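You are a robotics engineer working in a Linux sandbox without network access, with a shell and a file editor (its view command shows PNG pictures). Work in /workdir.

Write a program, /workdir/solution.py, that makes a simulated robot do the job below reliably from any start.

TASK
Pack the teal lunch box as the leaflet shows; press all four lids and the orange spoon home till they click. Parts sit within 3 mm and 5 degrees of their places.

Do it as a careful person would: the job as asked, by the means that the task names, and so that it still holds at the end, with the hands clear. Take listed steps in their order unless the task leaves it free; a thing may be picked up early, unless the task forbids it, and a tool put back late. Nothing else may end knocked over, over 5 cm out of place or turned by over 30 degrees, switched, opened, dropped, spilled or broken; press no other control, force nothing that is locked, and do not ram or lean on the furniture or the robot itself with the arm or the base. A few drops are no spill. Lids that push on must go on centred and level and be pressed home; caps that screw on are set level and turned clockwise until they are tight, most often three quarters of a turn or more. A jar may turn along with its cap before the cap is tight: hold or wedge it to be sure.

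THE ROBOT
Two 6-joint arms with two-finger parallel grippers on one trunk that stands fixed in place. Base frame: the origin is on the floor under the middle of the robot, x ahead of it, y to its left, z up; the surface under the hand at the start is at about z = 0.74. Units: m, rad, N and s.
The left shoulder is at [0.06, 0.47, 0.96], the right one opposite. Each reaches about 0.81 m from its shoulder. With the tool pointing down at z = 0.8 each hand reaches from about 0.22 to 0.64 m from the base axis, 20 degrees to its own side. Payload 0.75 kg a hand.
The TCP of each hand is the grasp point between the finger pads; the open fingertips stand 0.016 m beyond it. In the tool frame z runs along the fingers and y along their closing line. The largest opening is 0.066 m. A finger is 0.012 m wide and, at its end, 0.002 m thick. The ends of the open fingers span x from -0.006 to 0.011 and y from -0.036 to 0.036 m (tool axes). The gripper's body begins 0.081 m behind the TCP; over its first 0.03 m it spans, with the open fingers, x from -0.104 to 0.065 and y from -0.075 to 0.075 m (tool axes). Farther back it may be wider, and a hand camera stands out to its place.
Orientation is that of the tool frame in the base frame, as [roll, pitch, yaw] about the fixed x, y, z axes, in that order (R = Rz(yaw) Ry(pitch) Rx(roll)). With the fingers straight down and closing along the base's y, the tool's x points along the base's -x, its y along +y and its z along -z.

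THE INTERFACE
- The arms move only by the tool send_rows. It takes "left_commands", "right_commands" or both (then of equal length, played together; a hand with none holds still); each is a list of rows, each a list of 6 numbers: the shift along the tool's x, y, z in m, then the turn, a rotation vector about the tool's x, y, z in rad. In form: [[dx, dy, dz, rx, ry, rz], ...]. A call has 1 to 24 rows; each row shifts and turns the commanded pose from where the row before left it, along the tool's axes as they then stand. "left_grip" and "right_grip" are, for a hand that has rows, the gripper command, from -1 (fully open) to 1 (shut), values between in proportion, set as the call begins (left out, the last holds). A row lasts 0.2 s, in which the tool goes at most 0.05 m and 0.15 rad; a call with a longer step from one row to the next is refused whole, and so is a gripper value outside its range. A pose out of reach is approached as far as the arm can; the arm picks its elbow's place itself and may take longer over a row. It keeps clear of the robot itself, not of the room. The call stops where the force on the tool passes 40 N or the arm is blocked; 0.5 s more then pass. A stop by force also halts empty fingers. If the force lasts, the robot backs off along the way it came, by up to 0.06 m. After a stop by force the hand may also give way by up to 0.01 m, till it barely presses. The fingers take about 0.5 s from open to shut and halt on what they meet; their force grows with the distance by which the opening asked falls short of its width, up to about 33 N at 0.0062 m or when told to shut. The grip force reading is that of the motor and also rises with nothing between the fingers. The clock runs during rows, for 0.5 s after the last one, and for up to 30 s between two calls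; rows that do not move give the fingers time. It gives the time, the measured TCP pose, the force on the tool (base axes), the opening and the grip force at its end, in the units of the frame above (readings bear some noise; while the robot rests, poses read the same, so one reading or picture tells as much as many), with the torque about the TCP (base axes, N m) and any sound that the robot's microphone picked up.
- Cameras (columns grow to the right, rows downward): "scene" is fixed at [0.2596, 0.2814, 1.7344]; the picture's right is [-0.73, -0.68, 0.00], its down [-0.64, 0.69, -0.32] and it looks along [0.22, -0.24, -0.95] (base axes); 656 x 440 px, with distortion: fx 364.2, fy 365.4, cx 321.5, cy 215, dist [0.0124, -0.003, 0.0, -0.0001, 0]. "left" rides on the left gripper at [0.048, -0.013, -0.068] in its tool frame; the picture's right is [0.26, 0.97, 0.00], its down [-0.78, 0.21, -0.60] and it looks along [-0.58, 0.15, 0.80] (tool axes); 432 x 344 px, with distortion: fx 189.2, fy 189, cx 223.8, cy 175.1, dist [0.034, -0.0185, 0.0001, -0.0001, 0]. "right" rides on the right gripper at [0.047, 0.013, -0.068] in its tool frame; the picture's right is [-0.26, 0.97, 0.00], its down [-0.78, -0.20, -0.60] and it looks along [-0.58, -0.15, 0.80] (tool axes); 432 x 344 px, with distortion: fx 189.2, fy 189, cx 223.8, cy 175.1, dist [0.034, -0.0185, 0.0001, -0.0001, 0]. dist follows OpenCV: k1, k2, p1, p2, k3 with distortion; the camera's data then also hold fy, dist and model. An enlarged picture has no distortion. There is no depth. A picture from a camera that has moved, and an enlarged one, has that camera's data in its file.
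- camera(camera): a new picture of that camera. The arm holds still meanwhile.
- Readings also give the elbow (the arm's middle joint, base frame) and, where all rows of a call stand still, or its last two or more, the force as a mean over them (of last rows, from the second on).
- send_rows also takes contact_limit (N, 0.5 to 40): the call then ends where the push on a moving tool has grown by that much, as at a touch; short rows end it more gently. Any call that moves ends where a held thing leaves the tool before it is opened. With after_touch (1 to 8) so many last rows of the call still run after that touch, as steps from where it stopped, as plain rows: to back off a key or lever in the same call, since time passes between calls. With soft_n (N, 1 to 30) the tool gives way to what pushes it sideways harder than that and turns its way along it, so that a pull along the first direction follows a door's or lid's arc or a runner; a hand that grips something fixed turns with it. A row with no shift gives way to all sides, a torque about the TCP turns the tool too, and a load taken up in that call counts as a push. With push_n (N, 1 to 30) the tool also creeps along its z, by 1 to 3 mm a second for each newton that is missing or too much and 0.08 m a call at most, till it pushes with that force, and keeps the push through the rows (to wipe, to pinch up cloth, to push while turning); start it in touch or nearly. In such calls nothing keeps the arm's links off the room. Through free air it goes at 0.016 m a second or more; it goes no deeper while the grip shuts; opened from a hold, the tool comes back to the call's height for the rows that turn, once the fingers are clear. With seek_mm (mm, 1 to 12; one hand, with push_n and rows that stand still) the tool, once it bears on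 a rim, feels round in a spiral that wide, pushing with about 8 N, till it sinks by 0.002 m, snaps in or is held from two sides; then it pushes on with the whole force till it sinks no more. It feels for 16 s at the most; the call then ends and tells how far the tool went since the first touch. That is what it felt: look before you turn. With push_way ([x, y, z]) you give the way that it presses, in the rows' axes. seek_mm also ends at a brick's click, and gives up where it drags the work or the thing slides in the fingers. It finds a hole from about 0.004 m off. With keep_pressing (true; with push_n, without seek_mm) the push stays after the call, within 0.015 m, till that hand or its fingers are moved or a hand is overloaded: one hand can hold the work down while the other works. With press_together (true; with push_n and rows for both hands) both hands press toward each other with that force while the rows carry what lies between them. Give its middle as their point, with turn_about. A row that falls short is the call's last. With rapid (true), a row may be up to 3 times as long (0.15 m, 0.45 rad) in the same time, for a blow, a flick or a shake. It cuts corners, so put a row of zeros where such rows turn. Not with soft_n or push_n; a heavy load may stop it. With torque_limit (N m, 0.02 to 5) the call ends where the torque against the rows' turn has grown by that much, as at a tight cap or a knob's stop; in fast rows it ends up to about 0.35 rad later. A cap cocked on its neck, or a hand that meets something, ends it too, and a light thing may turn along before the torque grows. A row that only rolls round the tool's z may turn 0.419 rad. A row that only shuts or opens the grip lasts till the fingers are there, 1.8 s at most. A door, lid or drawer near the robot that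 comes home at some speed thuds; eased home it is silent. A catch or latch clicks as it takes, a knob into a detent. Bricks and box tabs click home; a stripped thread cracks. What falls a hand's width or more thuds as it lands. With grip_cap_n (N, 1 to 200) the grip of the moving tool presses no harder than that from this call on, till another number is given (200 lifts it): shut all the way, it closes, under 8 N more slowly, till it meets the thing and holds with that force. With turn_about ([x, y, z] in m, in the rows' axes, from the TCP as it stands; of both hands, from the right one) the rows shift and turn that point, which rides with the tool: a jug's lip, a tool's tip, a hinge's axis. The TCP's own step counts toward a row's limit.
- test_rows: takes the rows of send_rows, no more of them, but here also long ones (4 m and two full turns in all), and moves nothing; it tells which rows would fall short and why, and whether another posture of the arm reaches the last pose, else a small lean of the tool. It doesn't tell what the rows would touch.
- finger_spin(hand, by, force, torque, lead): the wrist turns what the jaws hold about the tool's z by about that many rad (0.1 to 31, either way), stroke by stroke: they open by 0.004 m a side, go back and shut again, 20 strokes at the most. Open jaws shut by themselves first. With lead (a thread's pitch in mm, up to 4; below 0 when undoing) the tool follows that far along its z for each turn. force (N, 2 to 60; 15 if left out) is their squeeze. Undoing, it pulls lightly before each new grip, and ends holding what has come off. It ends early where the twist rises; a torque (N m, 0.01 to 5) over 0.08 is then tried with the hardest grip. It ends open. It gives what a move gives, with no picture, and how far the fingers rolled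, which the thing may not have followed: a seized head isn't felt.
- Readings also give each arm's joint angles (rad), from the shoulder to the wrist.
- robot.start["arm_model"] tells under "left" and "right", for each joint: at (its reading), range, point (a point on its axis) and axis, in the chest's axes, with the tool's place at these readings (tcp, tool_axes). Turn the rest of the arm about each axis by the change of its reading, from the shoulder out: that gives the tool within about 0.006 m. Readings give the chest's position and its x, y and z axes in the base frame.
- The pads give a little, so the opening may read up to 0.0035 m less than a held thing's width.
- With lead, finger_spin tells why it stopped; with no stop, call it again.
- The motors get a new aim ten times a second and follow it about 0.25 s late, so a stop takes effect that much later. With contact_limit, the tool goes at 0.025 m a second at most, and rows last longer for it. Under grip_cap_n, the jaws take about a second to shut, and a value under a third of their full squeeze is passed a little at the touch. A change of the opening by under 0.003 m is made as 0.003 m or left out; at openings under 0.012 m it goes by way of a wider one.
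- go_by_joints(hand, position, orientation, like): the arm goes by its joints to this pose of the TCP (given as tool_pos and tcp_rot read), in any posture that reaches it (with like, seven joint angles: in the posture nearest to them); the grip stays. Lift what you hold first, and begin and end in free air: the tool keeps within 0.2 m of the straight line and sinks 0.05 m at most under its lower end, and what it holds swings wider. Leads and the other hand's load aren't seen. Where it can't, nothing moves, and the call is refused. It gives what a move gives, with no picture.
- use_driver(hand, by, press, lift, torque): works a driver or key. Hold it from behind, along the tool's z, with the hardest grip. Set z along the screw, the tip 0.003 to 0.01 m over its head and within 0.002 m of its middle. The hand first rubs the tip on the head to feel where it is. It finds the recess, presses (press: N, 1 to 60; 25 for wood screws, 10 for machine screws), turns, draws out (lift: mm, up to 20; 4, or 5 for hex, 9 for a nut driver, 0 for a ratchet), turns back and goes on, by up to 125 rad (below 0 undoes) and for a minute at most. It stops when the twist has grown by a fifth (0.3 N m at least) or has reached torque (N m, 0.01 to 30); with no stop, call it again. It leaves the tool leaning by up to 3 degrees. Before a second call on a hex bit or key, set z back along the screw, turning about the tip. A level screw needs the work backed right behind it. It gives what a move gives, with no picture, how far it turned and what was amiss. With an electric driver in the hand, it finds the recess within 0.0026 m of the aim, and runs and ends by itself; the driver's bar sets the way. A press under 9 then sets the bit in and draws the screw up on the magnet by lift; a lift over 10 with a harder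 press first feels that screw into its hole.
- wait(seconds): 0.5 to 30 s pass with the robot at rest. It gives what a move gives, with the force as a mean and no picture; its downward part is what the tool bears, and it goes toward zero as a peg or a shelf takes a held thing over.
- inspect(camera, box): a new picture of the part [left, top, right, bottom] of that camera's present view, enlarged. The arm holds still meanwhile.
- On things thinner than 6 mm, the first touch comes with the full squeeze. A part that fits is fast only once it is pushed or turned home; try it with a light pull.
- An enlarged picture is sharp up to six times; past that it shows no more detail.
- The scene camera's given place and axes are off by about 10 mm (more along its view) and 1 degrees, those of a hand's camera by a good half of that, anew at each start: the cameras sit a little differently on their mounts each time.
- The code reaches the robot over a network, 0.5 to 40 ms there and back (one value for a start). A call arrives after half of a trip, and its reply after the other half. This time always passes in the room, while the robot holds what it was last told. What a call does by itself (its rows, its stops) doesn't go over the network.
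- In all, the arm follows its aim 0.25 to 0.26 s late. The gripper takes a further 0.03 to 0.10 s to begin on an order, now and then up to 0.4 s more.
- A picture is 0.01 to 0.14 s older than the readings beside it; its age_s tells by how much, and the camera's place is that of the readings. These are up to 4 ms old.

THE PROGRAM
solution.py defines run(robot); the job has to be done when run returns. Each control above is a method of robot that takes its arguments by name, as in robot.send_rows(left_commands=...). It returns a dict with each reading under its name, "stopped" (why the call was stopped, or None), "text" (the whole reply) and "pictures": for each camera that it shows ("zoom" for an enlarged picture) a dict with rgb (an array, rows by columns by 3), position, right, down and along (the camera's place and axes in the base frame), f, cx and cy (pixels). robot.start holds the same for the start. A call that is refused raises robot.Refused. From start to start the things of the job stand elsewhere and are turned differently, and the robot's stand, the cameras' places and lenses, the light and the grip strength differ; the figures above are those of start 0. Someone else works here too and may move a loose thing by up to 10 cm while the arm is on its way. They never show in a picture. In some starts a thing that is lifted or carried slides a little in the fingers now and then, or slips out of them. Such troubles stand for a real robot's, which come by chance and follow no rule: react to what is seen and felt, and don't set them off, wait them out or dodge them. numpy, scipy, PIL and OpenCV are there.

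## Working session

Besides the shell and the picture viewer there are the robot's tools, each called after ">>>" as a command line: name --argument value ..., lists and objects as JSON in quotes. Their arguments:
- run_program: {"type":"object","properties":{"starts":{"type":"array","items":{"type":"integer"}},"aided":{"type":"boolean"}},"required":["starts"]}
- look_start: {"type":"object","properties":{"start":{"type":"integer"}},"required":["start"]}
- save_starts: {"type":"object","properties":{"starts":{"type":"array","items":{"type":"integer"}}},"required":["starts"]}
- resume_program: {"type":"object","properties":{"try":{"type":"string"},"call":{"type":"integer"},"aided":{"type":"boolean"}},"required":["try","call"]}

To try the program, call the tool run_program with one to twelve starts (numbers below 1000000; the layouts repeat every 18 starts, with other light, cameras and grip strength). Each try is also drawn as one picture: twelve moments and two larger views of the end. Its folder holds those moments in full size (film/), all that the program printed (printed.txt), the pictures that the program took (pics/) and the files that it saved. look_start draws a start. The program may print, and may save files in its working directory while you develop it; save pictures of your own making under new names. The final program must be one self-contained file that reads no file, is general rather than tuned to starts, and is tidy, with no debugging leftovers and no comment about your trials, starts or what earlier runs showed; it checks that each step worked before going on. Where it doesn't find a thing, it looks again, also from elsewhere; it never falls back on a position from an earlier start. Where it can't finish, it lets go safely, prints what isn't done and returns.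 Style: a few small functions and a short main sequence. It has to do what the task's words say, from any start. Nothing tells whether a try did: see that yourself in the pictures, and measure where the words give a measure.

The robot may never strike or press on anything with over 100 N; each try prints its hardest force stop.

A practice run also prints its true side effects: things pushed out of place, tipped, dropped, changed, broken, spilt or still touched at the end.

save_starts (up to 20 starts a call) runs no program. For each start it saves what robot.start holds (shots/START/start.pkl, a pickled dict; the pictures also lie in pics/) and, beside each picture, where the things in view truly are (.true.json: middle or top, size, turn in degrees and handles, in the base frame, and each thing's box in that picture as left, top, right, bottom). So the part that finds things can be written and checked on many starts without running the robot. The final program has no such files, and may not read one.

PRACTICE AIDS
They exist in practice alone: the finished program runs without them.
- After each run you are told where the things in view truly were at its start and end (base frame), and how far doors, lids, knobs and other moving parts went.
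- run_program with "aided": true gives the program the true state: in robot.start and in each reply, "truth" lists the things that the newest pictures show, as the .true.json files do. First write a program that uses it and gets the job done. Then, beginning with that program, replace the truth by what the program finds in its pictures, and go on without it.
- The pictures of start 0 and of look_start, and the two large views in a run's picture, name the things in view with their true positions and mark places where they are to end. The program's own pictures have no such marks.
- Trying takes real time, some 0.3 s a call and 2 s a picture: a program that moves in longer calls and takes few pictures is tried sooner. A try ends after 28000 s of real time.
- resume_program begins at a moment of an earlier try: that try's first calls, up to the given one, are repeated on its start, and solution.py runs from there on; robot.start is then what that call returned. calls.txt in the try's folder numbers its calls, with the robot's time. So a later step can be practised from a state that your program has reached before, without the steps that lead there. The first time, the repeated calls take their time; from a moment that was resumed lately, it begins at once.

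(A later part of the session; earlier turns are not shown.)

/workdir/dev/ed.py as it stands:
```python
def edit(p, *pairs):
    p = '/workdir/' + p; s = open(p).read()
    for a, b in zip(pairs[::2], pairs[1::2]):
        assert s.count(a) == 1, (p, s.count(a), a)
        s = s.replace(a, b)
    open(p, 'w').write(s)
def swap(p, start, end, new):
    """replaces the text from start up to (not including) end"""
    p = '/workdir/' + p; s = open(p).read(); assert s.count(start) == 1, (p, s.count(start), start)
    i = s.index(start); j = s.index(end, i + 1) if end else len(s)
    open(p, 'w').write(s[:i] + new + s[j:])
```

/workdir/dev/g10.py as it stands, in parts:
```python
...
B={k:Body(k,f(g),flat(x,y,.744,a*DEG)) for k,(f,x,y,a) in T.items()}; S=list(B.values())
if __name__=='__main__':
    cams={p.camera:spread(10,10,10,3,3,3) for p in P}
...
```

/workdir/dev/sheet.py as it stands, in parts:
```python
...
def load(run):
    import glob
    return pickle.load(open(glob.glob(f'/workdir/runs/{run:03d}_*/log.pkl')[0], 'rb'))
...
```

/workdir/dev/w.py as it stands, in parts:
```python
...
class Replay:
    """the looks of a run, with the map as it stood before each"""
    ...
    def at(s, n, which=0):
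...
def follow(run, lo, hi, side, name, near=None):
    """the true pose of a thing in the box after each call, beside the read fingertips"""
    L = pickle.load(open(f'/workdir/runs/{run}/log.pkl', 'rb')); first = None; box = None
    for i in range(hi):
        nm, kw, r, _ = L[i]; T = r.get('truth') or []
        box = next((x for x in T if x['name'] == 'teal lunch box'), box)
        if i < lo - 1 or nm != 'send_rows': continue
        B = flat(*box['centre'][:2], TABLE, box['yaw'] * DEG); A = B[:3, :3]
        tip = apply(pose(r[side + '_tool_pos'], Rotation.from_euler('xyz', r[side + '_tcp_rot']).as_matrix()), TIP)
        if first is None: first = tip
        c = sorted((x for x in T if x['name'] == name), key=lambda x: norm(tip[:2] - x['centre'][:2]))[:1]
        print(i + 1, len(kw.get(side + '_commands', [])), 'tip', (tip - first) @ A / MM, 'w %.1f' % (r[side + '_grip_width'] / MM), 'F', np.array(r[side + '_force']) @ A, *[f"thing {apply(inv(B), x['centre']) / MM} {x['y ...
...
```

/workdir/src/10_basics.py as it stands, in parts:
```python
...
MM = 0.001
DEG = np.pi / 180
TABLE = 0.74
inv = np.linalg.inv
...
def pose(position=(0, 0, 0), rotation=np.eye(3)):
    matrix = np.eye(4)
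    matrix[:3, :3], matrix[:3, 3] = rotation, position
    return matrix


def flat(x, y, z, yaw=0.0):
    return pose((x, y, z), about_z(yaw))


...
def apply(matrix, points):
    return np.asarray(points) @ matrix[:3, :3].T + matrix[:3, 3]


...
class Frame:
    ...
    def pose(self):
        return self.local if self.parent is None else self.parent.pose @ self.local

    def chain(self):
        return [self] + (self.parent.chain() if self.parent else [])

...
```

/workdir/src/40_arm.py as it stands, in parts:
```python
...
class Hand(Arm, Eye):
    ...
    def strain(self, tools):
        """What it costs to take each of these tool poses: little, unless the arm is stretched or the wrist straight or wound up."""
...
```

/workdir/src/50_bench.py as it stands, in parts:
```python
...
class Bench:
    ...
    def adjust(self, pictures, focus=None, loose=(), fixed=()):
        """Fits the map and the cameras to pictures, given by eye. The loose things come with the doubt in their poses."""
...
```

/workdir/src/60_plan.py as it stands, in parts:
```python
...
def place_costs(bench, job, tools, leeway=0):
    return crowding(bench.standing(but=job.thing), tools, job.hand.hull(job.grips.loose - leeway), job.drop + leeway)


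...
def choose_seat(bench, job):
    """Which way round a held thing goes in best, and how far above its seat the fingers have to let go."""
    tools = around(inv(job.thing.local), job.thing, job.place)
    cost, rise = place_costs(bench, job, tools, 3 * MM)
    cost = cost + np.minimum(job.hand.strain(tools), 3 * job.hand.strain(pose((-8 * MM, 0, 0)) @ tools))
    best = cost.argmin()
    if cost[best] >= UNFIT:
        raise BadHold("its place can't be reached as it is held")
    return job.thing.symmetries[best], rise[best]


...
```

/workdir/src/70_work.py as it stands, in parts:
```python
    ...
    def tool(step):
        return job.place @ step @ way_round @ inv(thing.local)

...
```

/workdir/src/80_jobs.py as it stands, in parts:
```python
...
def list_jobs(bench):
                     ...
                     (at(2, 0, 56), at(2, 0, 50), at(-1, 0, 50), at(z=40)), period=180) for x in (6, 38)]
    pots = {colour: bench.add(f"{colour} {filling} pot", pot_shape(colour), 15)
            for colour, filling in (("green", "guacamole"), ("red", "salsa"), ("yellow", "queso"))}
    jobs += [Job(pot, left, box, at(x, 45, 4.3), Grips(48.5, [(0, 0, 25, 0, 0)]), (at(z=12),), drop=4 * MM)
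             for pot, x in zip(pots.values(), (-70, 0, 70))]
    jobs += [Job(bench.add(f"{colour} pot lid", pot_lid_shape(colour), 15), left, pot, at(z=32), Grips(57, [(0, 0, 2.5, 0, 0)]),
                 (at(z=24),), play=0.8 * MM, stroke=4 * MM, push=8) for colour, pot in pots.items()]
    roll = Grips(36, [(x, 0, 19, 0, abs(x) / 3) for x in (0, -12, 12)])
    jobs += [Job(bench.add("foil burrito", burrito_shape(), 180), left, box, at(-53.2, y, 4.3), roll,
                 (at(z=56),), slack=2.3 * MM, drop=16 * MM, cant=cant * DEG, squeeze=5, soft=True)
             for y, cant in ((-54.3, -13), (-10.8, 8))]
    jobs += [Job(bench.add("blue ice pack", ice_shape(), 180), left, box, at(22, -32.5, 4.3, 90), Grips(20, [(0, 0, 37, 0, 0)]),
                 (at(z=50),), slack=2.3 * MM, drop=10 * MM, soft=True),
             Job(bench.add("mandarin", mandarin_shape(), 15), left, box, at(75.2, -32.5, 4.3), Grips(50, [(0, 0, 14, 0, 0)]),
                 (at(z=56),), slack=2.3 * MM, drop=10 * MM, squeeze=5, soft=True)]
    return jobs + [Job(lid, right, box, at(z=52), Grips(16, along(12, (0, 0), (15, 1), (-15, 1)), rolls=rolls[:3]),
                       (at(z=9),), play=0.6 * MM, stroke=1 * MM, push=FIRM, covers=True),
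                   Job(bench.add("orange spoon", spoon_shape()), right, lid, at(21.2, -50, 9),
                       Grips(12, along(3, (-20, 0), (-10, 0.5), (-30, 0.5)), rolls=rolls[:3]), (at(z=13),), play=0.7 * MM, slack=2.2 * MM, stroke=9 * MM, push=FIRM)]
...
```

```bash
cd /workdir; cat > dev/t7.py <<'EOF'
# burrito errors in chained replays of the looks with a held or packed burrito
from w import *
import w, sys, multiprocessing as mp
def err(b, thing):
    T = w.TAP.truth; box = [x for x in T if x['name'] == 'teal lunch box']; c = [x for x in T if x['name'] == 'foil burrito']
    if not box or not c: return None
    B = inv(flat(*box[0]['centre'][:2], TABLE, box[0]['yaw'] * DEG)); m = apply(inv(b.box.pose) @ thing.pose, (0, 0, 0.018))
    return min(((m - apply(B, x['centre'])) / MM for x in c), key=norm)
def one(a):
    run, variant = a; exec(variant, vars(w)); R = Replay(run); out = []; chain = {}; count = {}
    for n, tag, sides, focus, loose, st in R.S:
        if tag not in ('foil burrito', 'review') or len(sides) < 2: continue
        b, jobs, P, focus, loose = R.at(n); h = b.left
        if h.load:
            k = b.kit.index(h.load)
            if k in chain: h.load.local = chain[k]
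            count[k] = count.get(k, 0) + 1
            M = b.adjust(P, focus, w.HOLD(h.load, count[k])); chain[k] = h.load.local
            z = (inv(b.box.pose) @ h.load.pose)[2, 3]
            out.append((run, n, 'first' if count[k] == 1 else 'low' if z < 0.03 else 'gate', k, err(b, h.load), M[h.load].share))
        else:
            M = b.adjust(P, focus, loose)
            for t in loose:
                if t.name == 'foil burrito': out.append((run, n, 'rev' if tag == 'review' else 'end', b.kit.index(t), err(b, t), M[t].share))
    return out
w.HOLD = lambda t, k: {}
if __name__ == '__main__':
    runs = sys.argv[1].split(',')
    for variant in sys.argv[2:]:
        with mp.Pool(2, maxtasksperchild=1) as p: out = sum(p.map(one, [(r, variant) for r in runs], 1), [])
        print('##', variant)
        for kind in ('first', 'gate', 'low', 'end', 'rev'):
            E = np.array([np.r_[o[4], o[5]] for o in out if o[2] == kind and o[4] is not None])
            if len(E): print(kind, len(E), 'mean', E.mean(0), 'sd', E.std(0)[:3], 'max', np.abs(E).max(0)[:3], flush=True)
EOF
R=020_start1,020_start3,020_start5,020_start7,020_start9,020_start11; cd dev; time OMP_NUM_THREADS=1 python3 t7.py $R "" "HOLD = lambda t, k: {t: HELD * (1 if k == 1 else 0.3)}"
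```

```text
## 
first 12 mean [-0.22  0.61  1.04  0.57] sd [0.64 0.8  0.72] max [1.27 1.86 2.6 ]
gate 41 mean [-0.29  0.35  0.63  0.55] sd [1.03 0.87 0.89] max [2.18 1.83 2.9 ]
low 24 mean [0.06 0.65 0.51 0.64] sd [0.53 0.58 0.52] max [1.5  1.64 1.51]
end 12 mean [0.23 0.42 1.89 0.7 ] sd [0.54 0.53 0.27] max [1.11 1.19 2.39]
rev 12 mean [0.45 0.8  0.42 0.64] sd [0.93 1.27 0.41] max [2.06 2.36 1.77]
## HOLD = lambda t, k: {t: HELD * (1 if k == 1 else 0.3)}
first 12 mean [-0.23  0.62  1.03  0.57] sd [0.63 0.81 0.72] max [1.27 1.86 2.6 ]
gate 41 mean [-0.08  0.22  0.98  0.54] sd [0.84 0.77 0.83] max [1.94 1.64 2.95]
low 24 mean [0.25 0.65 0.95 0.62] sd [1.41 0.64 1.  ] max [6.01 1.7  2.94]
end 12 mean [0.23 0.42 1.89 0.7 ] sd [0.54 0.53 0.28] max [1.12 1.19 2.39]
rev 12 mean [0.47 0.8  0.42 0.64] sd [0.95 1.27 0.41] max [2.19 2.36 1.77]
real	2m7.491s
user	4m1.118s
sys	0m1.991s
```

```bash
cd /workdir; ./p <<'EOF'
from ed import *
edit('src/60_plan.py', '''    cost, rise = place_costs(bench, job, tools, 3 * MM)
    cost = cost + np.minimum(job.hand.strain(tools), 3 * job.hand.strain(pose((-8 * MM, 0, 0)) @ tools))
    best = cost.argmin()
''', '''    cost, rise = place_costs(bench, job, tools, (1 if job.soft else 3) * MM)
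    cost = cost + np.minimum(job.hand.strain(tools), 3 * job.hand.strain(pose((-8 * MM, 0, 0)) @ tools))
    best = (cost - 0.3 * tools[:, :3, 0] @ job.hand.tool.pose[:3, 0]).argmin()
''')
edit('src/80_jobs.py', 'drop=16 * MM, cant', 'drop=20 * MM, cant', '((-54.3, -13), (-10.8, 8))', '((-53.9, -13), (-10.3, 8))')
EOF
./mk dev/none.py
```

```text
(no output)
```

>>> run_program --starts '[0,2,6,8,10,12,13,14,16,17]' --aided true

```text
start 0: the program ran to its end; ended at 499 s after 297 calls; force stops 0; side effects: none; picture: runs/021_start0/film.png
truly, at the start (base frame, m): teal lunch box middle [0.475, -0.005, 0.769], turned -90.0 degrees; long divider middle [0.525, -0.283, 0.767], turned -85.0 degrees; short divider middle [0.577, -0.218, 0.767], turned -85.0 degrees; short divider middle [0.586, -0.338, 0.767], turned -85.0 degrees; green guacamole pot middle [0.59, 0.177, 0.764], turned 2.0 degrees; red salsa pot middle [0.558, 0.326, 0.764], turned 115.0 degrees; yellow queso pot middle [0.587, 0.253, 0.764], turned 2.0 degrees; foil burrito middle [0.415, 0.291, 0.762], turned -88.0 degrees; foil burrito middle [0.34, 0.288, 0.762], turned -88.0 degrees; blue ice pack middle [0.319, 0.178, 0.766], turned 125.0 degrees; mandarin middle [0.421, 0.178, 0.762], turned 2.0 degrees; green pot lid middle [0.503, 0.25, 0.749], turned 2.0 degrees; red pot lid middle [0.506, 0.174, 0.749], turned 2.0 degrees; yellow pot lid middle [0.478, 0.329, 0.749], turned -84.0 degrees; lunch box lid middle [0.362, -0.295, 0.757], turned -85.0 degrees; orange spoon middle [0.481, -0.286, 0.749], turned -85.0 degrees
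truly, at the end (base frame, m): teal lunch box middle [0.385, -0.023, 0.769], turned -89.0 degrees; long divider middle [0.396, -0.023, 0.767], turned -89.0 degrees; short divider middle [0.353, -0.062, 0.767], turned -179.0 degrees; short divider middle [0.353, -0.03, 0.767], turned -179.0 degrees; green guacamole pot middle [0.59, 0.177, 0.764], turned 2.0 degrees; red salsa pot middle [0.558, 0.326, 0.764], turned 115.0 degrees; yellow queso pot middle [0.587, 0.253, 0.764], turned 2.0 degrees; foil burrito middle [0.415, 0.291, 0.762], turned -88.0 degrees; foil burrito middle [0.34, 0.288, 0.762], turned -88.0 degrees; blue ice pack middle [0.319, 0.178, 0.766], turned 125.0 degrees; mandarin middle [0.421, 0.178, 0.762], turned 2.0 degrees; green pot lid middle [0.503, 0.25, 0.749], turned 2.0 degrees; red pot lid middle [0.506, 0.174, 0.749], turned 2.0 degrees; yellow pot lid middle [0.478, 0.329, 0.749], turned -84.0 degrees; lunch box lid middle [0.362, -0.295, 0.757], turned -85.0 degrees; orange spoon middle [0.481, -0.286, 0.749], turned -85.0 degrees

start 2: the program ran to its end; ended at 1685 s after 1093 calls; force stops 0; side effects: none; picture: runs/021_start2/film.png
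truly, at the start (base frame, m): teal lunch box middle [0.473, 0.042, 0.769], turned -84.0 degrees; long divider middle [0.509, -0.248, 0.767], turned -93.0 degrees; short divider middle [0.569, -0.191, 0.767], turned -93.0 degrees; short divider middle [0.563, -0.311, 0.767], turned -93.0 degrees; green guacamole pot middle [0.57, 0.234, 0.764], turned 0.0 degrees; red salsa pot middle [0.57, 0.386, 0.764], turned 0.0 degrees; yellow queso pot middle [0.57, 0.31, 0.764], turned 0.0 degrees; foil burrito middle [0.4, 0.355, 0.762], turned -90.0 degrees; foil burrito middle [0.325, 0.355, 0.762], turned -90.0 degrees; blue ice pack middle [0.315, 0.242, 0.766], turned 0.0 degrees; mandarin middle [0.402, 0.242, 0.762], turned 0.0 degrees; green pot lid middle [0.486, 0.31, 0.749], turned 0.0 degrees; red pot lid middle [0.486, 0.234, 0.749], turned 0.0 degrees; yellow pot lid middle [0.486, 0.386, 0.749], turned 0.0 degrees; lunch box lid middle [0.346, -0.24, 0.757], turned -93.0 degrees; orange spoon middle [0.472, -0.203, 0.749], turned -98.0 degrees
truly, at the end (base frame, m): teal lunch box middle [0.371, 0.04, 0.769], turned -93.0 degrees; long divider middle [0.381, 0.039, 0.767], turned -93.0 degrees; short divider middle [0.336, 0.004, 0.767], turned 176.0 degrees; short divider middle [0.338, 0.036, 0.767], turned 176.0 degrees; green guacamole pot middle [0.419, 0.108, 0.764], turned -64.0 degrees; red salsa pot middle [0.416, 0.036, 0.764], turned -5.0 degrees; yellow queso pot middle [0.412, -0.032, 0.764], turned -30.0 degrees; foil burrito middle [0.399, 0.355, 0.762], turned -90.0 degrees; foil burrito middle [0.324, 0.355, 0.762], turned -90.0 degrees; blue ice pack middle [0.315, 0.242, 0.766], turned 0.0 degrees; mandarin middle [0.402, 0.242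, 0.762], turned 0.0 degrees; green pot lid middle [0.419, 0.109, 0.783], turned -84.0 degrees; red pot lid middle [0.486, 0.234, 0.749], turned 0.0 degrees; yellow pot lid middle [0.486, 0.386, 0.749], turned 0.0 degrees; lunch box lid middle [0.348, -0.24, 0.757], turned -93.0 degrees; orange spoon middle [0.474, -0.203, 0.749], turned -98.0 degrees

start 6: the program ran to its end; ended at 1590 s after 911 calls; force stops 0; side effects: none; picture: runs/021_start6/film.png
truly, at the start (base frame, m): teal lunch box middle [0.475, -0.005, 0.769], turned -90.0 degrees; long divider middle [0.52, -0.29, 0.767], turned -94.0 degrees; short divider middle [0.581, -0.234, 0.767], turned -94.0 degrees; short divider middle [0.573, -0.354, 0.767], turned -94.0 degrees; green guacamole pot middle [0.587, 0.172, 0.764], turned -136.0 degrees; red salsa pot middle [0.57, 0.336, 0.764], turned 0.0 degrees; yellow queso pot middle [0.57, 0.26, 0.764], turned 0.0 degrees; foil burrito middle [0.4, 0.305, 0.762], turned -90.0 degrees; foil burrito middle [0.302, 0.302, 0.762], turned -114.0 degrees; blue ice pack middle [0.315, 0.192, 0.766], turned 0.0 degrees; mandarin middle [0.402, 0.192, 0.762], turned 0.0 degrees; green pot lid middle [0.486, 0.26, 0.749], turned 0.0 degrees; red pot lid middle [0.486, 0.184, 0.749], turned 0.0 degrees; yellow pot lid middle [0.486, 0.336, 0.749], turned 0.0 degrees; lunch box lid middle [0.358, -0.278, 0.757], turned -94.0 degrees; orange spoon middle [0.476, -0.287, 0.749], turned -94.0 degrees
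truly, at the end (base frame, m): teal lunch box middle [0.387, 0.023, 0.769], turned -93.0 degrees; long divider middle [0.398, 0.023, 0.767], turned -93.0 degrees; green guacamole pot middle [0.436, 0.09, 0.764], turned -87.0 degrees; red salsa pot middle [0.432, 0.021, 0.764], turned 25.0 degrees; yellow queso pot middle [0.43, -0.047, 0.764], turned -7.0 degrees; foil burrito middle [0.377, 0.076, 0.762], turned -92.0 degrees; foil burrito middle [0.335, 0.08, 0.762], turned -93.0 degrees; blue ice pack middle [0.354, 0.004, 0.766], turned -2.0 degrees; mandarin middle [0.351, -0.049, 0.762], turned -17.0 degrees; green pot lid middle [0.436, 0.09, 0.782], turned -2.0 degrees; red pot lid middle [0.432, 0.021, 0.782], turned 23.0 degrees; yellow pot lid middle [0.43, -0.047, 0.782], turned 41.0 degrees; lunch box lid middle [0.387, 0.023, 0.806], turned -93.0 degrees; orange spoon middle [0.337, 0.005, 0.807], turned -92.0 degrees; bamboo tray middle [0.44, 0.26, 0.745], turned -90.0 degrees; grey drying tray middle [0.443, -0.284, 0.749], turned -94.0 degrees

start 8: the program ran to its end; ended at 1702 s after 917 calls; force stops 1, the hardest at 42 N; side effects: lunch fruit is still touched; picture: runs/021_start8/film.png
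truly, at the start (base frame, m): teal lunch box middle [0.531, 0.094, 0.769], turned -101.0 degrees; long divider middle [0.551, -0.193, 0.767], turned -92.0 degrees; short divider middle [0.61, -0.135, 0.767], turned -92.0 degrees; short divider middle [0.606, -0.255, 0.767], turned -92.0 degrees; green guacamole pot middle [0.629, 0.271, 0.764], turned -72.0 degrees; red salsa pot middle [0.611, 0.432, 0.764], turned 0.0 degrees; yellow queso pot middle [0.611, 0.356, 0.764], turned 0.0 degrees; foil burrito middle [0.439, 0.416, 0.762], turned 98.0 degrees; foil burrito middle [0.352, 0.363, 0.762], turned -135.0 degrees; blue ice pack middle [0.357, 0.287, 0.766], turned 0.0 degrees; mandarin middle [0.444, 0.288, 0.762], turned 0.0 degrees; green pot lid middle [0.527, 0.356, 0.749], turned 0.0 degrees; red pot lid middle [0.528, 0.28, 0.749], turned 0.0 degrees; yellow pot lid middle [0.527, 0.432, 0.749], turned 0.0 degrees; lunch box lid middle [0.388, -0.187, 0.757], turned -92.0 degrees; orange spoon middle [0.507, -0.191, 0.749], turned -92.0 degrees
truly, at the end (base frame, m): teal lunch box middle [0.408, 0.085, 0.769], turned -89.0 degrees; long divider middle [0.418, 0.085, 0.767], turned -89.0 degrees; short divider middle [0.375, 0.046, 0.767], turned -179.0 degrees; short divider middle [0.375, 0.078, 0.767], turned -179.0 degrees; green guacamole pot middle [0.452, 0.155, 0.764], turned -32.0 degrees; red salsa pot middle [0.453, 0.086, 0.764], turned -13.0 degrees; yellow queso pot middle [0.454, 0.017, 0.764], turned -4.0 degrees; foil burrito middle [0.395, 0.137, 0.762], turned 92.0 degrees; foil burrito middle [0.349, 0.138, 0.762], turned -90.0 degrees; blue ice pack middle [0.376, 0.062, 0.766], turned 1.0 degrees; mandarin middle [0.378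, 0.007, 0.77], turned -111.0 degrees; green pot lid middle [0.452, 0.155, 0.782], turned 0.0 degrees; red pot lid middle [0.453, 0.086, 0.782], turned 16.0 degrees; yellow pot lid middle [0.454, 0.017, 0.783], turned -88.0 degrees; lunch box lid middle [0.384, -0.185, 0.757], turned -93.0 degrees; orange spoon middle [0.502, -0.191, 0.749], turned -93.0 degrees

start 10: the program ran to its end; ended at 1297 s after 780 calls; force stops 0; side effects: none; picture: runs/021_start10/film.png
truly, at the start (base frame, m): teal lunch box middle [0.506, -0.013, 0.769], turned 177.0 degrees; long divider middle [0.507, -0.282, 0.767], turned -94.0 degrees; short divider middle [0.568, -0.226, 0.767], turned -94.0 degrees; short divider middle [0.56, -0.345, 0.767], turned -94.0 degrees; green guacamole pot middle [0.57, 0.175, 0.764], turned 4.0 degrees; red salsa pot middle [0.558, 0.327, 0.764], turned 4.0 degrees; yellow queso pot middle [0.564, 0.251, 0.764], turned 4.0 degrees; foil burrito middle [0.391, 0.283, 0.762], turned -86.0 degrees; foil burrito middle [0.316, 0.277, 0.762], turned -86.0 degrees; blue ice pack middle [0.303, 0.173, 0.766], turned -43.0 degrees; mandarin middle [0.402, 0.17, 0.762], turned 4.0 degrees; green pot lid middle [0.48, 0.245, 0.749], turned 4.0 degrees; red pot lid middle [0.486, 0.169, 0.749], turned 4.0 degrees; yellow pot lid middle [0.474, 0.32, 0.749], turned 4.0 degrees; lunch box lid middle [0.345, -0.272, 0.757], turned -94.0 degrees; orange spoon middle [0.463, -0.28, 0.749], turned -94.0 degrees
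truly, at the end (base frame, m): teal lunch box middle [0.404, 0.004, 0.769], turned -169.0 degrees; green guacamole pot middle [0.482, -0.027, 0.764], turned -28.0 degrees; red salsa pot middle [0.414, -0.041, 0.764], turned -9.0 degrees; yellow queso pot middle [0.345, -0.053, 0.764], turned -48.0 degrees; foil burrito middle [0.452, 0.023, 0.762], turned 10.0 degrees; foil burrito middle [0.448, 0.068, 0.762], turned -170.0 degrees; blue ice pack middle [0.376, 0.03, 0.766], turned -79.0 degrees; mandarin middle [0.323, 0.022, 0.762], turned 23.0 degrees; green pot lid middle [0.482, -0.027, 0.782], turned 31.0 degrees; red pot lid middle [0.414, -0.041, 0.782], turned 31.0 degrees; yellow pot lid middle [0.345, -0.053, 0.782], turned -5.0 degrees; lunch box lid middle [0.404, 0.004, 0.806], turned -169.0 degrees; orange spoon middle [0.375, 0.049, 0.807], turned -169.0 degrees; bamboo tray middle [0.435, 0.241, 0.745], turned -85.0 degrees; grey drying tray middle [0.43, -0.277, 0.749], turned -94.0 degrees

start 12: the program ran to its end; ended at 1700 s after 1067 calls; force stops 1, the hardest at 40 N; side effects: none; picture: runs/021_start12/film.png
truly, at the start (base frame, m): teal lunch box middle [0.475, 0.045, 0.769], turned -90.0 degrees; long divider middle [0.502, -0.233, 0.767], turned -87.0 degrees; short divider middle [0.555, -0.17, 0.767], turned -87.0 degrees; short divider middle [0.562, -0.289, 0.767], turned -87.0 degrees; green guacamole pot middle [0.576, 0.226, 0.764], turned 0.0 degrees; red salsa pot middle [0.577, 0.378, 0.764], turned 0.0 degrees; yellow queso pot middle [0.576, 0.302, 0.764], turned 0.0 degrees; foil burrito middle [0.424, 0.341, 0.762], turned -83.0 degrees; foil burrito middle [0.312, 0.321, 0.762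], turned 120.0 degrees; blue ice pack middle [0.321, 0.236, 0.766], turned 0.0 degrees; mandarin middle [0.408, 0.235, 0.762], turned 0.0 degrees; green pot lid middle [0.492, 0.303, 0.749], turned 0.0 degrees; red pot lid middle [0.492, 0.227, 0.749], turned 0.0 degrees; yellow pot lid middle [0.493, 0.379, 0.749], turned 0.0 degrees; lunch box lid middle [0.339, -0.243, 0.757], turned -87.0 degrees; orange spoon middle [0.458, -0.236, 0.749], turned -87.0 degrees
truly, at the end (base frame, m): teal lunch box middle [0.357, 0.024, 0.769], turned -88.0 degrees; long divider middle [0.367, 0.024, 0.767], turned -88.0 degrees; short divider middle [0.325, -0.015, 0.767], turned -178.0 degrees; short divider middle [0.324, 0.017, 0.767], turned -178.0 degrees; green guacamole pot middle [0.4, 0.095, 0.764], turned 46.0 degrees; red salsa pot middle [0.401, 0.026, 0.764], turned -18.0 degrees; yellow queso pot middle [0.404, -0.043, 0.764], turned 22.0 degrees; foil burrito middle [0.425, 0.341, 0.762], turned -83.0 degrees; foil burrito middle [0.313, 0.321, 0.762], turned 120.0 degrees; blue ice pack middle [0.321, 0.236, 0.766], turned 0.0 degrees; mandarin middle [0.408, 0.235, 0.762], turned 0.0 degrees; green pot lid middle [0.4, 0.095, 0.782], turned 47.0 degrees; red pot lid middle [0.401, 0.027, 0.783], turned 27.0 degrees; yellow pot lid middle [0.493, 0.379, 0.749], turned 0.0 degrees; lunch box lid middle [0.34, -0.243, 0.757], turned -87.0 degrees; orange spoon middle [0.459, -0.236, 0.749], turned -87.0 degrees

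start 13: the program ran to its end; ended at 1701 s after 1032 calls; force stops 0; side effects: none; picture: runs/021_start13/film.png
truly, at the start (base frame, m): teal lunch box middle [0.534, 0.087, 0.769], turned -87.0 degrees; long divider middle [0.562, -0.19, 0.767], turned -86.0 degrees; short divider middle [0.615, -0.126, 0.767], turned -86.0 degrees; short divider middle [0.623, -0.246, 0.767], turned -86.0 degrees; green guacamole pot middle [0.636, 0.271, 0.764], turned -2.0 degrees; red salsa pot middle [0.642, 0.422, 0.764], turned -2.0 degrees; yellow queso pot middle [0.639, 0.346, 0.764], turned -2.0 degrees; foil burrito middle [0.471, 0.399, 0.762], turned -92.0 degrees; foil burrito middle [0.396, 0.402, 0.762], turned -92.0 degrees; blue ice pack middle [0.388, 0.309, 0.766], turned -154.0 degrees; mandarin middle [0.469, 0.286, 0.762], turned -2.0 degrees; green pot lid middle [0.555, 0.35, 0.749], turned -2.0 degrees; red pot lid middle [0.552, 0.274, 0.749], turned -2.0 degrees; yellow pot lid middle [0.559, 0.426, 0.749], turned -2.0 degrees; lunch box lid middle [0.4, -0.2, 0.757], turned -86.0 degrees; orange spoon middle [0.518, -0.193, 0.749], turned -86.0 degrees
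truly, at the end (base frame, m): teal lunch box middle [0.413, 0.09, 0.769], turned -90.0 degrees; long divider middle [0.423, 0.089, 0.767], turned -90.0 degrees; short divider middle [0.38, 0.052, 0.767], turned 180.0 degrees; short divider middle [0.38, 0.084, 0.767], turned 180.0 degrees; green guacamole pot middle [0.457, 0.161, 0.764], turned -90.0 degrees; red salsa pot middle [0.459, 0.089, 0.764], turned -11.0 degrees; yellow queso pot middle [0.458, 0.02, 0.764], turned -9.0 degrees; foil burrito middle [0.471, 0.399, 0.762], turned -92.0 degrees; foil burrito middle [0.396, 0.402, 0.762], turned -92.0 degrees; blue ice pack middle [0.388, 0.309, 0.766], turned -154.0 degrees; mandarin middle [0.469, 0.286, 0.762], turned -2.0 degrees; green pot lid middle [0.457, 0.161, 0.783], turned -127.0 degrees; red pot lid middle [0.552, 0.274, 0.749], turned -2.0 degrees; yellow pot lid middle [0.559, 0.426, 0.749], turned -2.0 degrees; lunch box lid middle [0.395, -0.201, 0.757], turned -86.0 degrees; orange spoon middle [0.514, -0.194, 0.749], turned -86.0 degrees

start 14: the program ran to its end; ended at 1604 s after 884 calls; force stops 0; side effects: none; picture: runs/021_start14/film.png
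truly, at the start (base frame, m): teal lunch box middle [0.486, -0.003, 0.769], turned 170.0 degrees; long divider middle [0.519, -0.284, 0.767], turned -89.0 degrees; short divider middle [0.574, -0.223, 0.767], turned -89.0 degrees; short divider middle [0.577, -0.343, 0.767], turned -89.0 degrees; green guacamole pot middle [0.565, 0.173, 0.764], turned 3.0 degrees; red salsa pot middle [0.581, 0.336, 0.764], turned 0.0 degrees; yellow queso pot middle [0.581, 0.26, 0.764], turned 0.0 degrees; foil burrito middle [0.411, 0.305, 0.762], turned -90.0 degrees; foil burrito middle [0.336, 0.305, 0.762], turned -90.0 degrees; blue ice pack middle [0.326, 0.192, 0.766], turned 0.0 degrees; mandarin middle [0.413, 0.192, 0.762], turned 0.0 degrees; green pot lid middle [0.497, 0.26, 0.749], turned 0.0 degrees; red pot lid middle [0.497, 0.184, 0.749], turned 0.0 degrees; yellow pot lid middle [0.497, 0.336, 0.749], turned 0.0 degrees; lunch box lid middle [0.356, -0.288, 0.757], turned -89.0 degrees; orange spoon middle [0.475, -0.285, 0.749], turned -89.0 degrees
truly, at the end (base frame, m): teal lunch box middle [0.396, 0.033, 0.769], turned -173.0 degrees; green guacamole pot middle [0.471, -0.005, 0.764], turned -35.0 degrees; red salsa pot middle [0.402, -0.013, 0.764], turned -52.0 degrees; yellow queso pot middle [0.333, -0.02, 0.764], turned -78.0 degrees; foil burrito middle [0.449, 0.048, 0.762], turned 7.0 degrees; foil burrito middle [0.445, 0.091, 0.762], turned 7.0 degrees; blue ice pack middle [0.371, 0.062, 0.766], turned -84.0 degrees; mandarin middle [0.316, 0.057, 0.762], turned 8.0 degrees; green pot lid middle [0.471, -0.005, 0.782], turned 23.0 degrees; red pot lid middle [0.402, -0.013, 0.782], turned -7.0 degrees; yellow pot lid middle [0.333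, -0.02, 0.782], turned -9.0 degrees; lunch box lid middle [0.396, 0.033, 0.806], turned -174.0 degrees; orange spoon middle [0.37, 0.08, 0.807], turned -174.0 degrees; bamboo tray middle [0.451, 0.26, 0.745], turned -90.0 degrees; grey drying tray middle [0.441, -0.286, 0.749], turned -88.0 degrees

start 16: the program ran to its end; ended at 291 s after 139 calls; force stops 0; side effects: none; picture: runs/021_start16/film.png
truly, at the start (base frame, m): teal lunch box middle [0.475, 0.145, 0.769], turned -90.0 degrees; long divider middle [0.522, -0.129, 0.767], turned -91.0 degrees; short divider middle [0.58, -0.07, 0.767], turned -91.0 degrees; short divider middle [0.577, -0.19, 0.767], turned -91.0 degrees; green guacamole pot middle [0.594, 0.323, 0.764], turned 1.0 degrees; red salsa pot middle [0.591, 0.475, 0.764], turned 1.0 degrees; yellow queso pot middle [0.592, 0.399, 0.764], turned 1.0 degrees; foil burrito middle [0.422, 0.441, 0.762], turned -89.0 degrees; foil burrito middle [0.347, 0.44, 0.762], turned -89.0 degrees; blue ice pack middle [0.339, 0.327, 0.766], turned 1.0 degrees; mandarin middle [0.426, 0.328, 0.762], turned 1.0 degrees; green pot lid middle [0.508, 0.398, 0.749], turned 1.0 degrees; red pot lid middle [0.51, 0.322, 0.749], turned 1.0 degrees; yellow pot lid middle [0.507, 0.474, 0.749], turned 1.0 degrees; lunch box lid middle [0.359, -0.125, 0.757], turned -91.0 degrees; orange spoon middle [0.478, -0.128, 0.749], turned -91.0 degrees
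truly, at the end (base frame, m): teal lunch box middle [0.397, 0.148, 0.769], turned -77.0 degrees; long divider middle [0.407, 0.15, 0.767], turned -77.0 degrees; short divider middle [0.58, -0.07, 0.767], turned -91.0 degrees; short divider middle [0.577, -0.19, 0.767], turned -91.0 degrees; green guacamole pot middle [0.594, 0.323, 0.764], turned 1.0 degrees; red salsa pot middle [0.591, 0.475, 0.764], turned 1.0 degrees; yellow queso pot middle [0.592, 0.399, 0.764], turned 1.0 degrees; foil burrito middle [0.421, 0.441, 0.762], turned -89.0 degrees; foil burrito middle [0.346, 0.44, 0.762], turned -89.0 degrees; blue ice pack middle [0.339, 0.327, 0.766], turned 1.0 degrees; mandarin middle [0.426, 0.328, 0.762], turned 1.0 degrees; green pot lid middle [0.508, 0.398, 0.749], turned 1.0 degrees; red pot lid middle [0.51, 0.322, 0.749], turned 1.0 degrees; yellow pot lid middle [0.507, 0.474, 0.749], turned 1.0 degrees; lunch box lid middle [0.359, -0.125, 0.757], turned -91.0 degrees; orange spoon middle [0.478, -0.128, 0.749], turned -91.0 degrees

start 17: the program ran to its end; ended at 1046 s after 591 calls; force stops 0; side effects: none; picture: runs/021_start17/film.png
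truly, at the start (base frame, m): teal lunch box middle [0.48, 0.041, 0.769], turned 14.0 degrees; long divider middle [0.501, -0.239, 0.767], turned -91.0 degrees; short divider middle [0.559, -0.18, 0.767], turned -91.0 degrees; short divider middle [0.557, -0.3, 0.767], turned -91.0 degrees; green guacamole pot middle [0.577, 0.218, 0.764], turned -1.0 degrees; red salsa pot middle [0.578, 0.37, 0.764], turned -1.0 degrees; yellow queso pot middle [0.578, 0.294, 0.764], turned -1.0 degrees; foil burrito middle [0.419, 0.35, 0.762], turned -100.0 degrees; foil burrito middle [0.329, 0.39, 0.762], turned -179.0 degrees; blue ice pack middle [0.322, 0.228, 0.766], turned -1.0 degrees; mandarin middle [0.409, 0.227, 0.762], turned -1.0 degrees; green pot lid middle [0.494, 0.295, 0.749], turned -1.0 degrees; red pot lid middle [0.493, 0.219, 0.749], turned -1.0 degrees; yellow pot lid middle [0.494, 0.371, 0.749], turned -1.0 degrees; lunch box lid middle [0.338, -0.235, 0.757], turned -91.0 degrees; orange spoon middle [0.457, -0.238, 0.749], turned -91.0 degrees
truly, at the end (base frame, m): teal lunch box middle [0.38, 0.064, 0.769], turned 0.0 degrees; long divider middle [0.38, 0.075, 0.767], turned 0.0 degrees; short divider middle [0.417, 0.032, 0.767], turned -90.0 degrees; short divider middle [0.386, 0.032, 0.767], turned -90.0 degrees; green guacamole pot middle [0.311, 0.11, 0.764], turned -85.0 degrees; red salsa pot middle [0.38, 0.109, 0.764], turned -76.0 degrees; yellow queso pot middle [0.449, 0.109, 0.764], turned -54.0 degrees; foil burrito middle [0.326, 0.008, 0.762], turned 0.0 degrees; foil burrito middle [0.329, 0.39, 0.762], turned -179.0 degrees; blue ice pack middle [0.322, 0.228, 0.766], turned -1.0 degrees; mandarin middle [0.409, 0.227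, 0.762], turned -1.0 degrees; green pot lid middle [0.311, 0.11, 0.782], turned -52.0 degrees; red pot lid middle [0.38, 0.109, 0.782], turned -9.0 degrees; yellow pot lid middle [0.449, 0.109, 0.782], turned -2.0 degrees; lunch box lid middle [0.338, -0.236, 0.757], turned -91.0 degrees; orange spoon middle [0.457, -0.239, 0.749], turned -91.0 degrees
```

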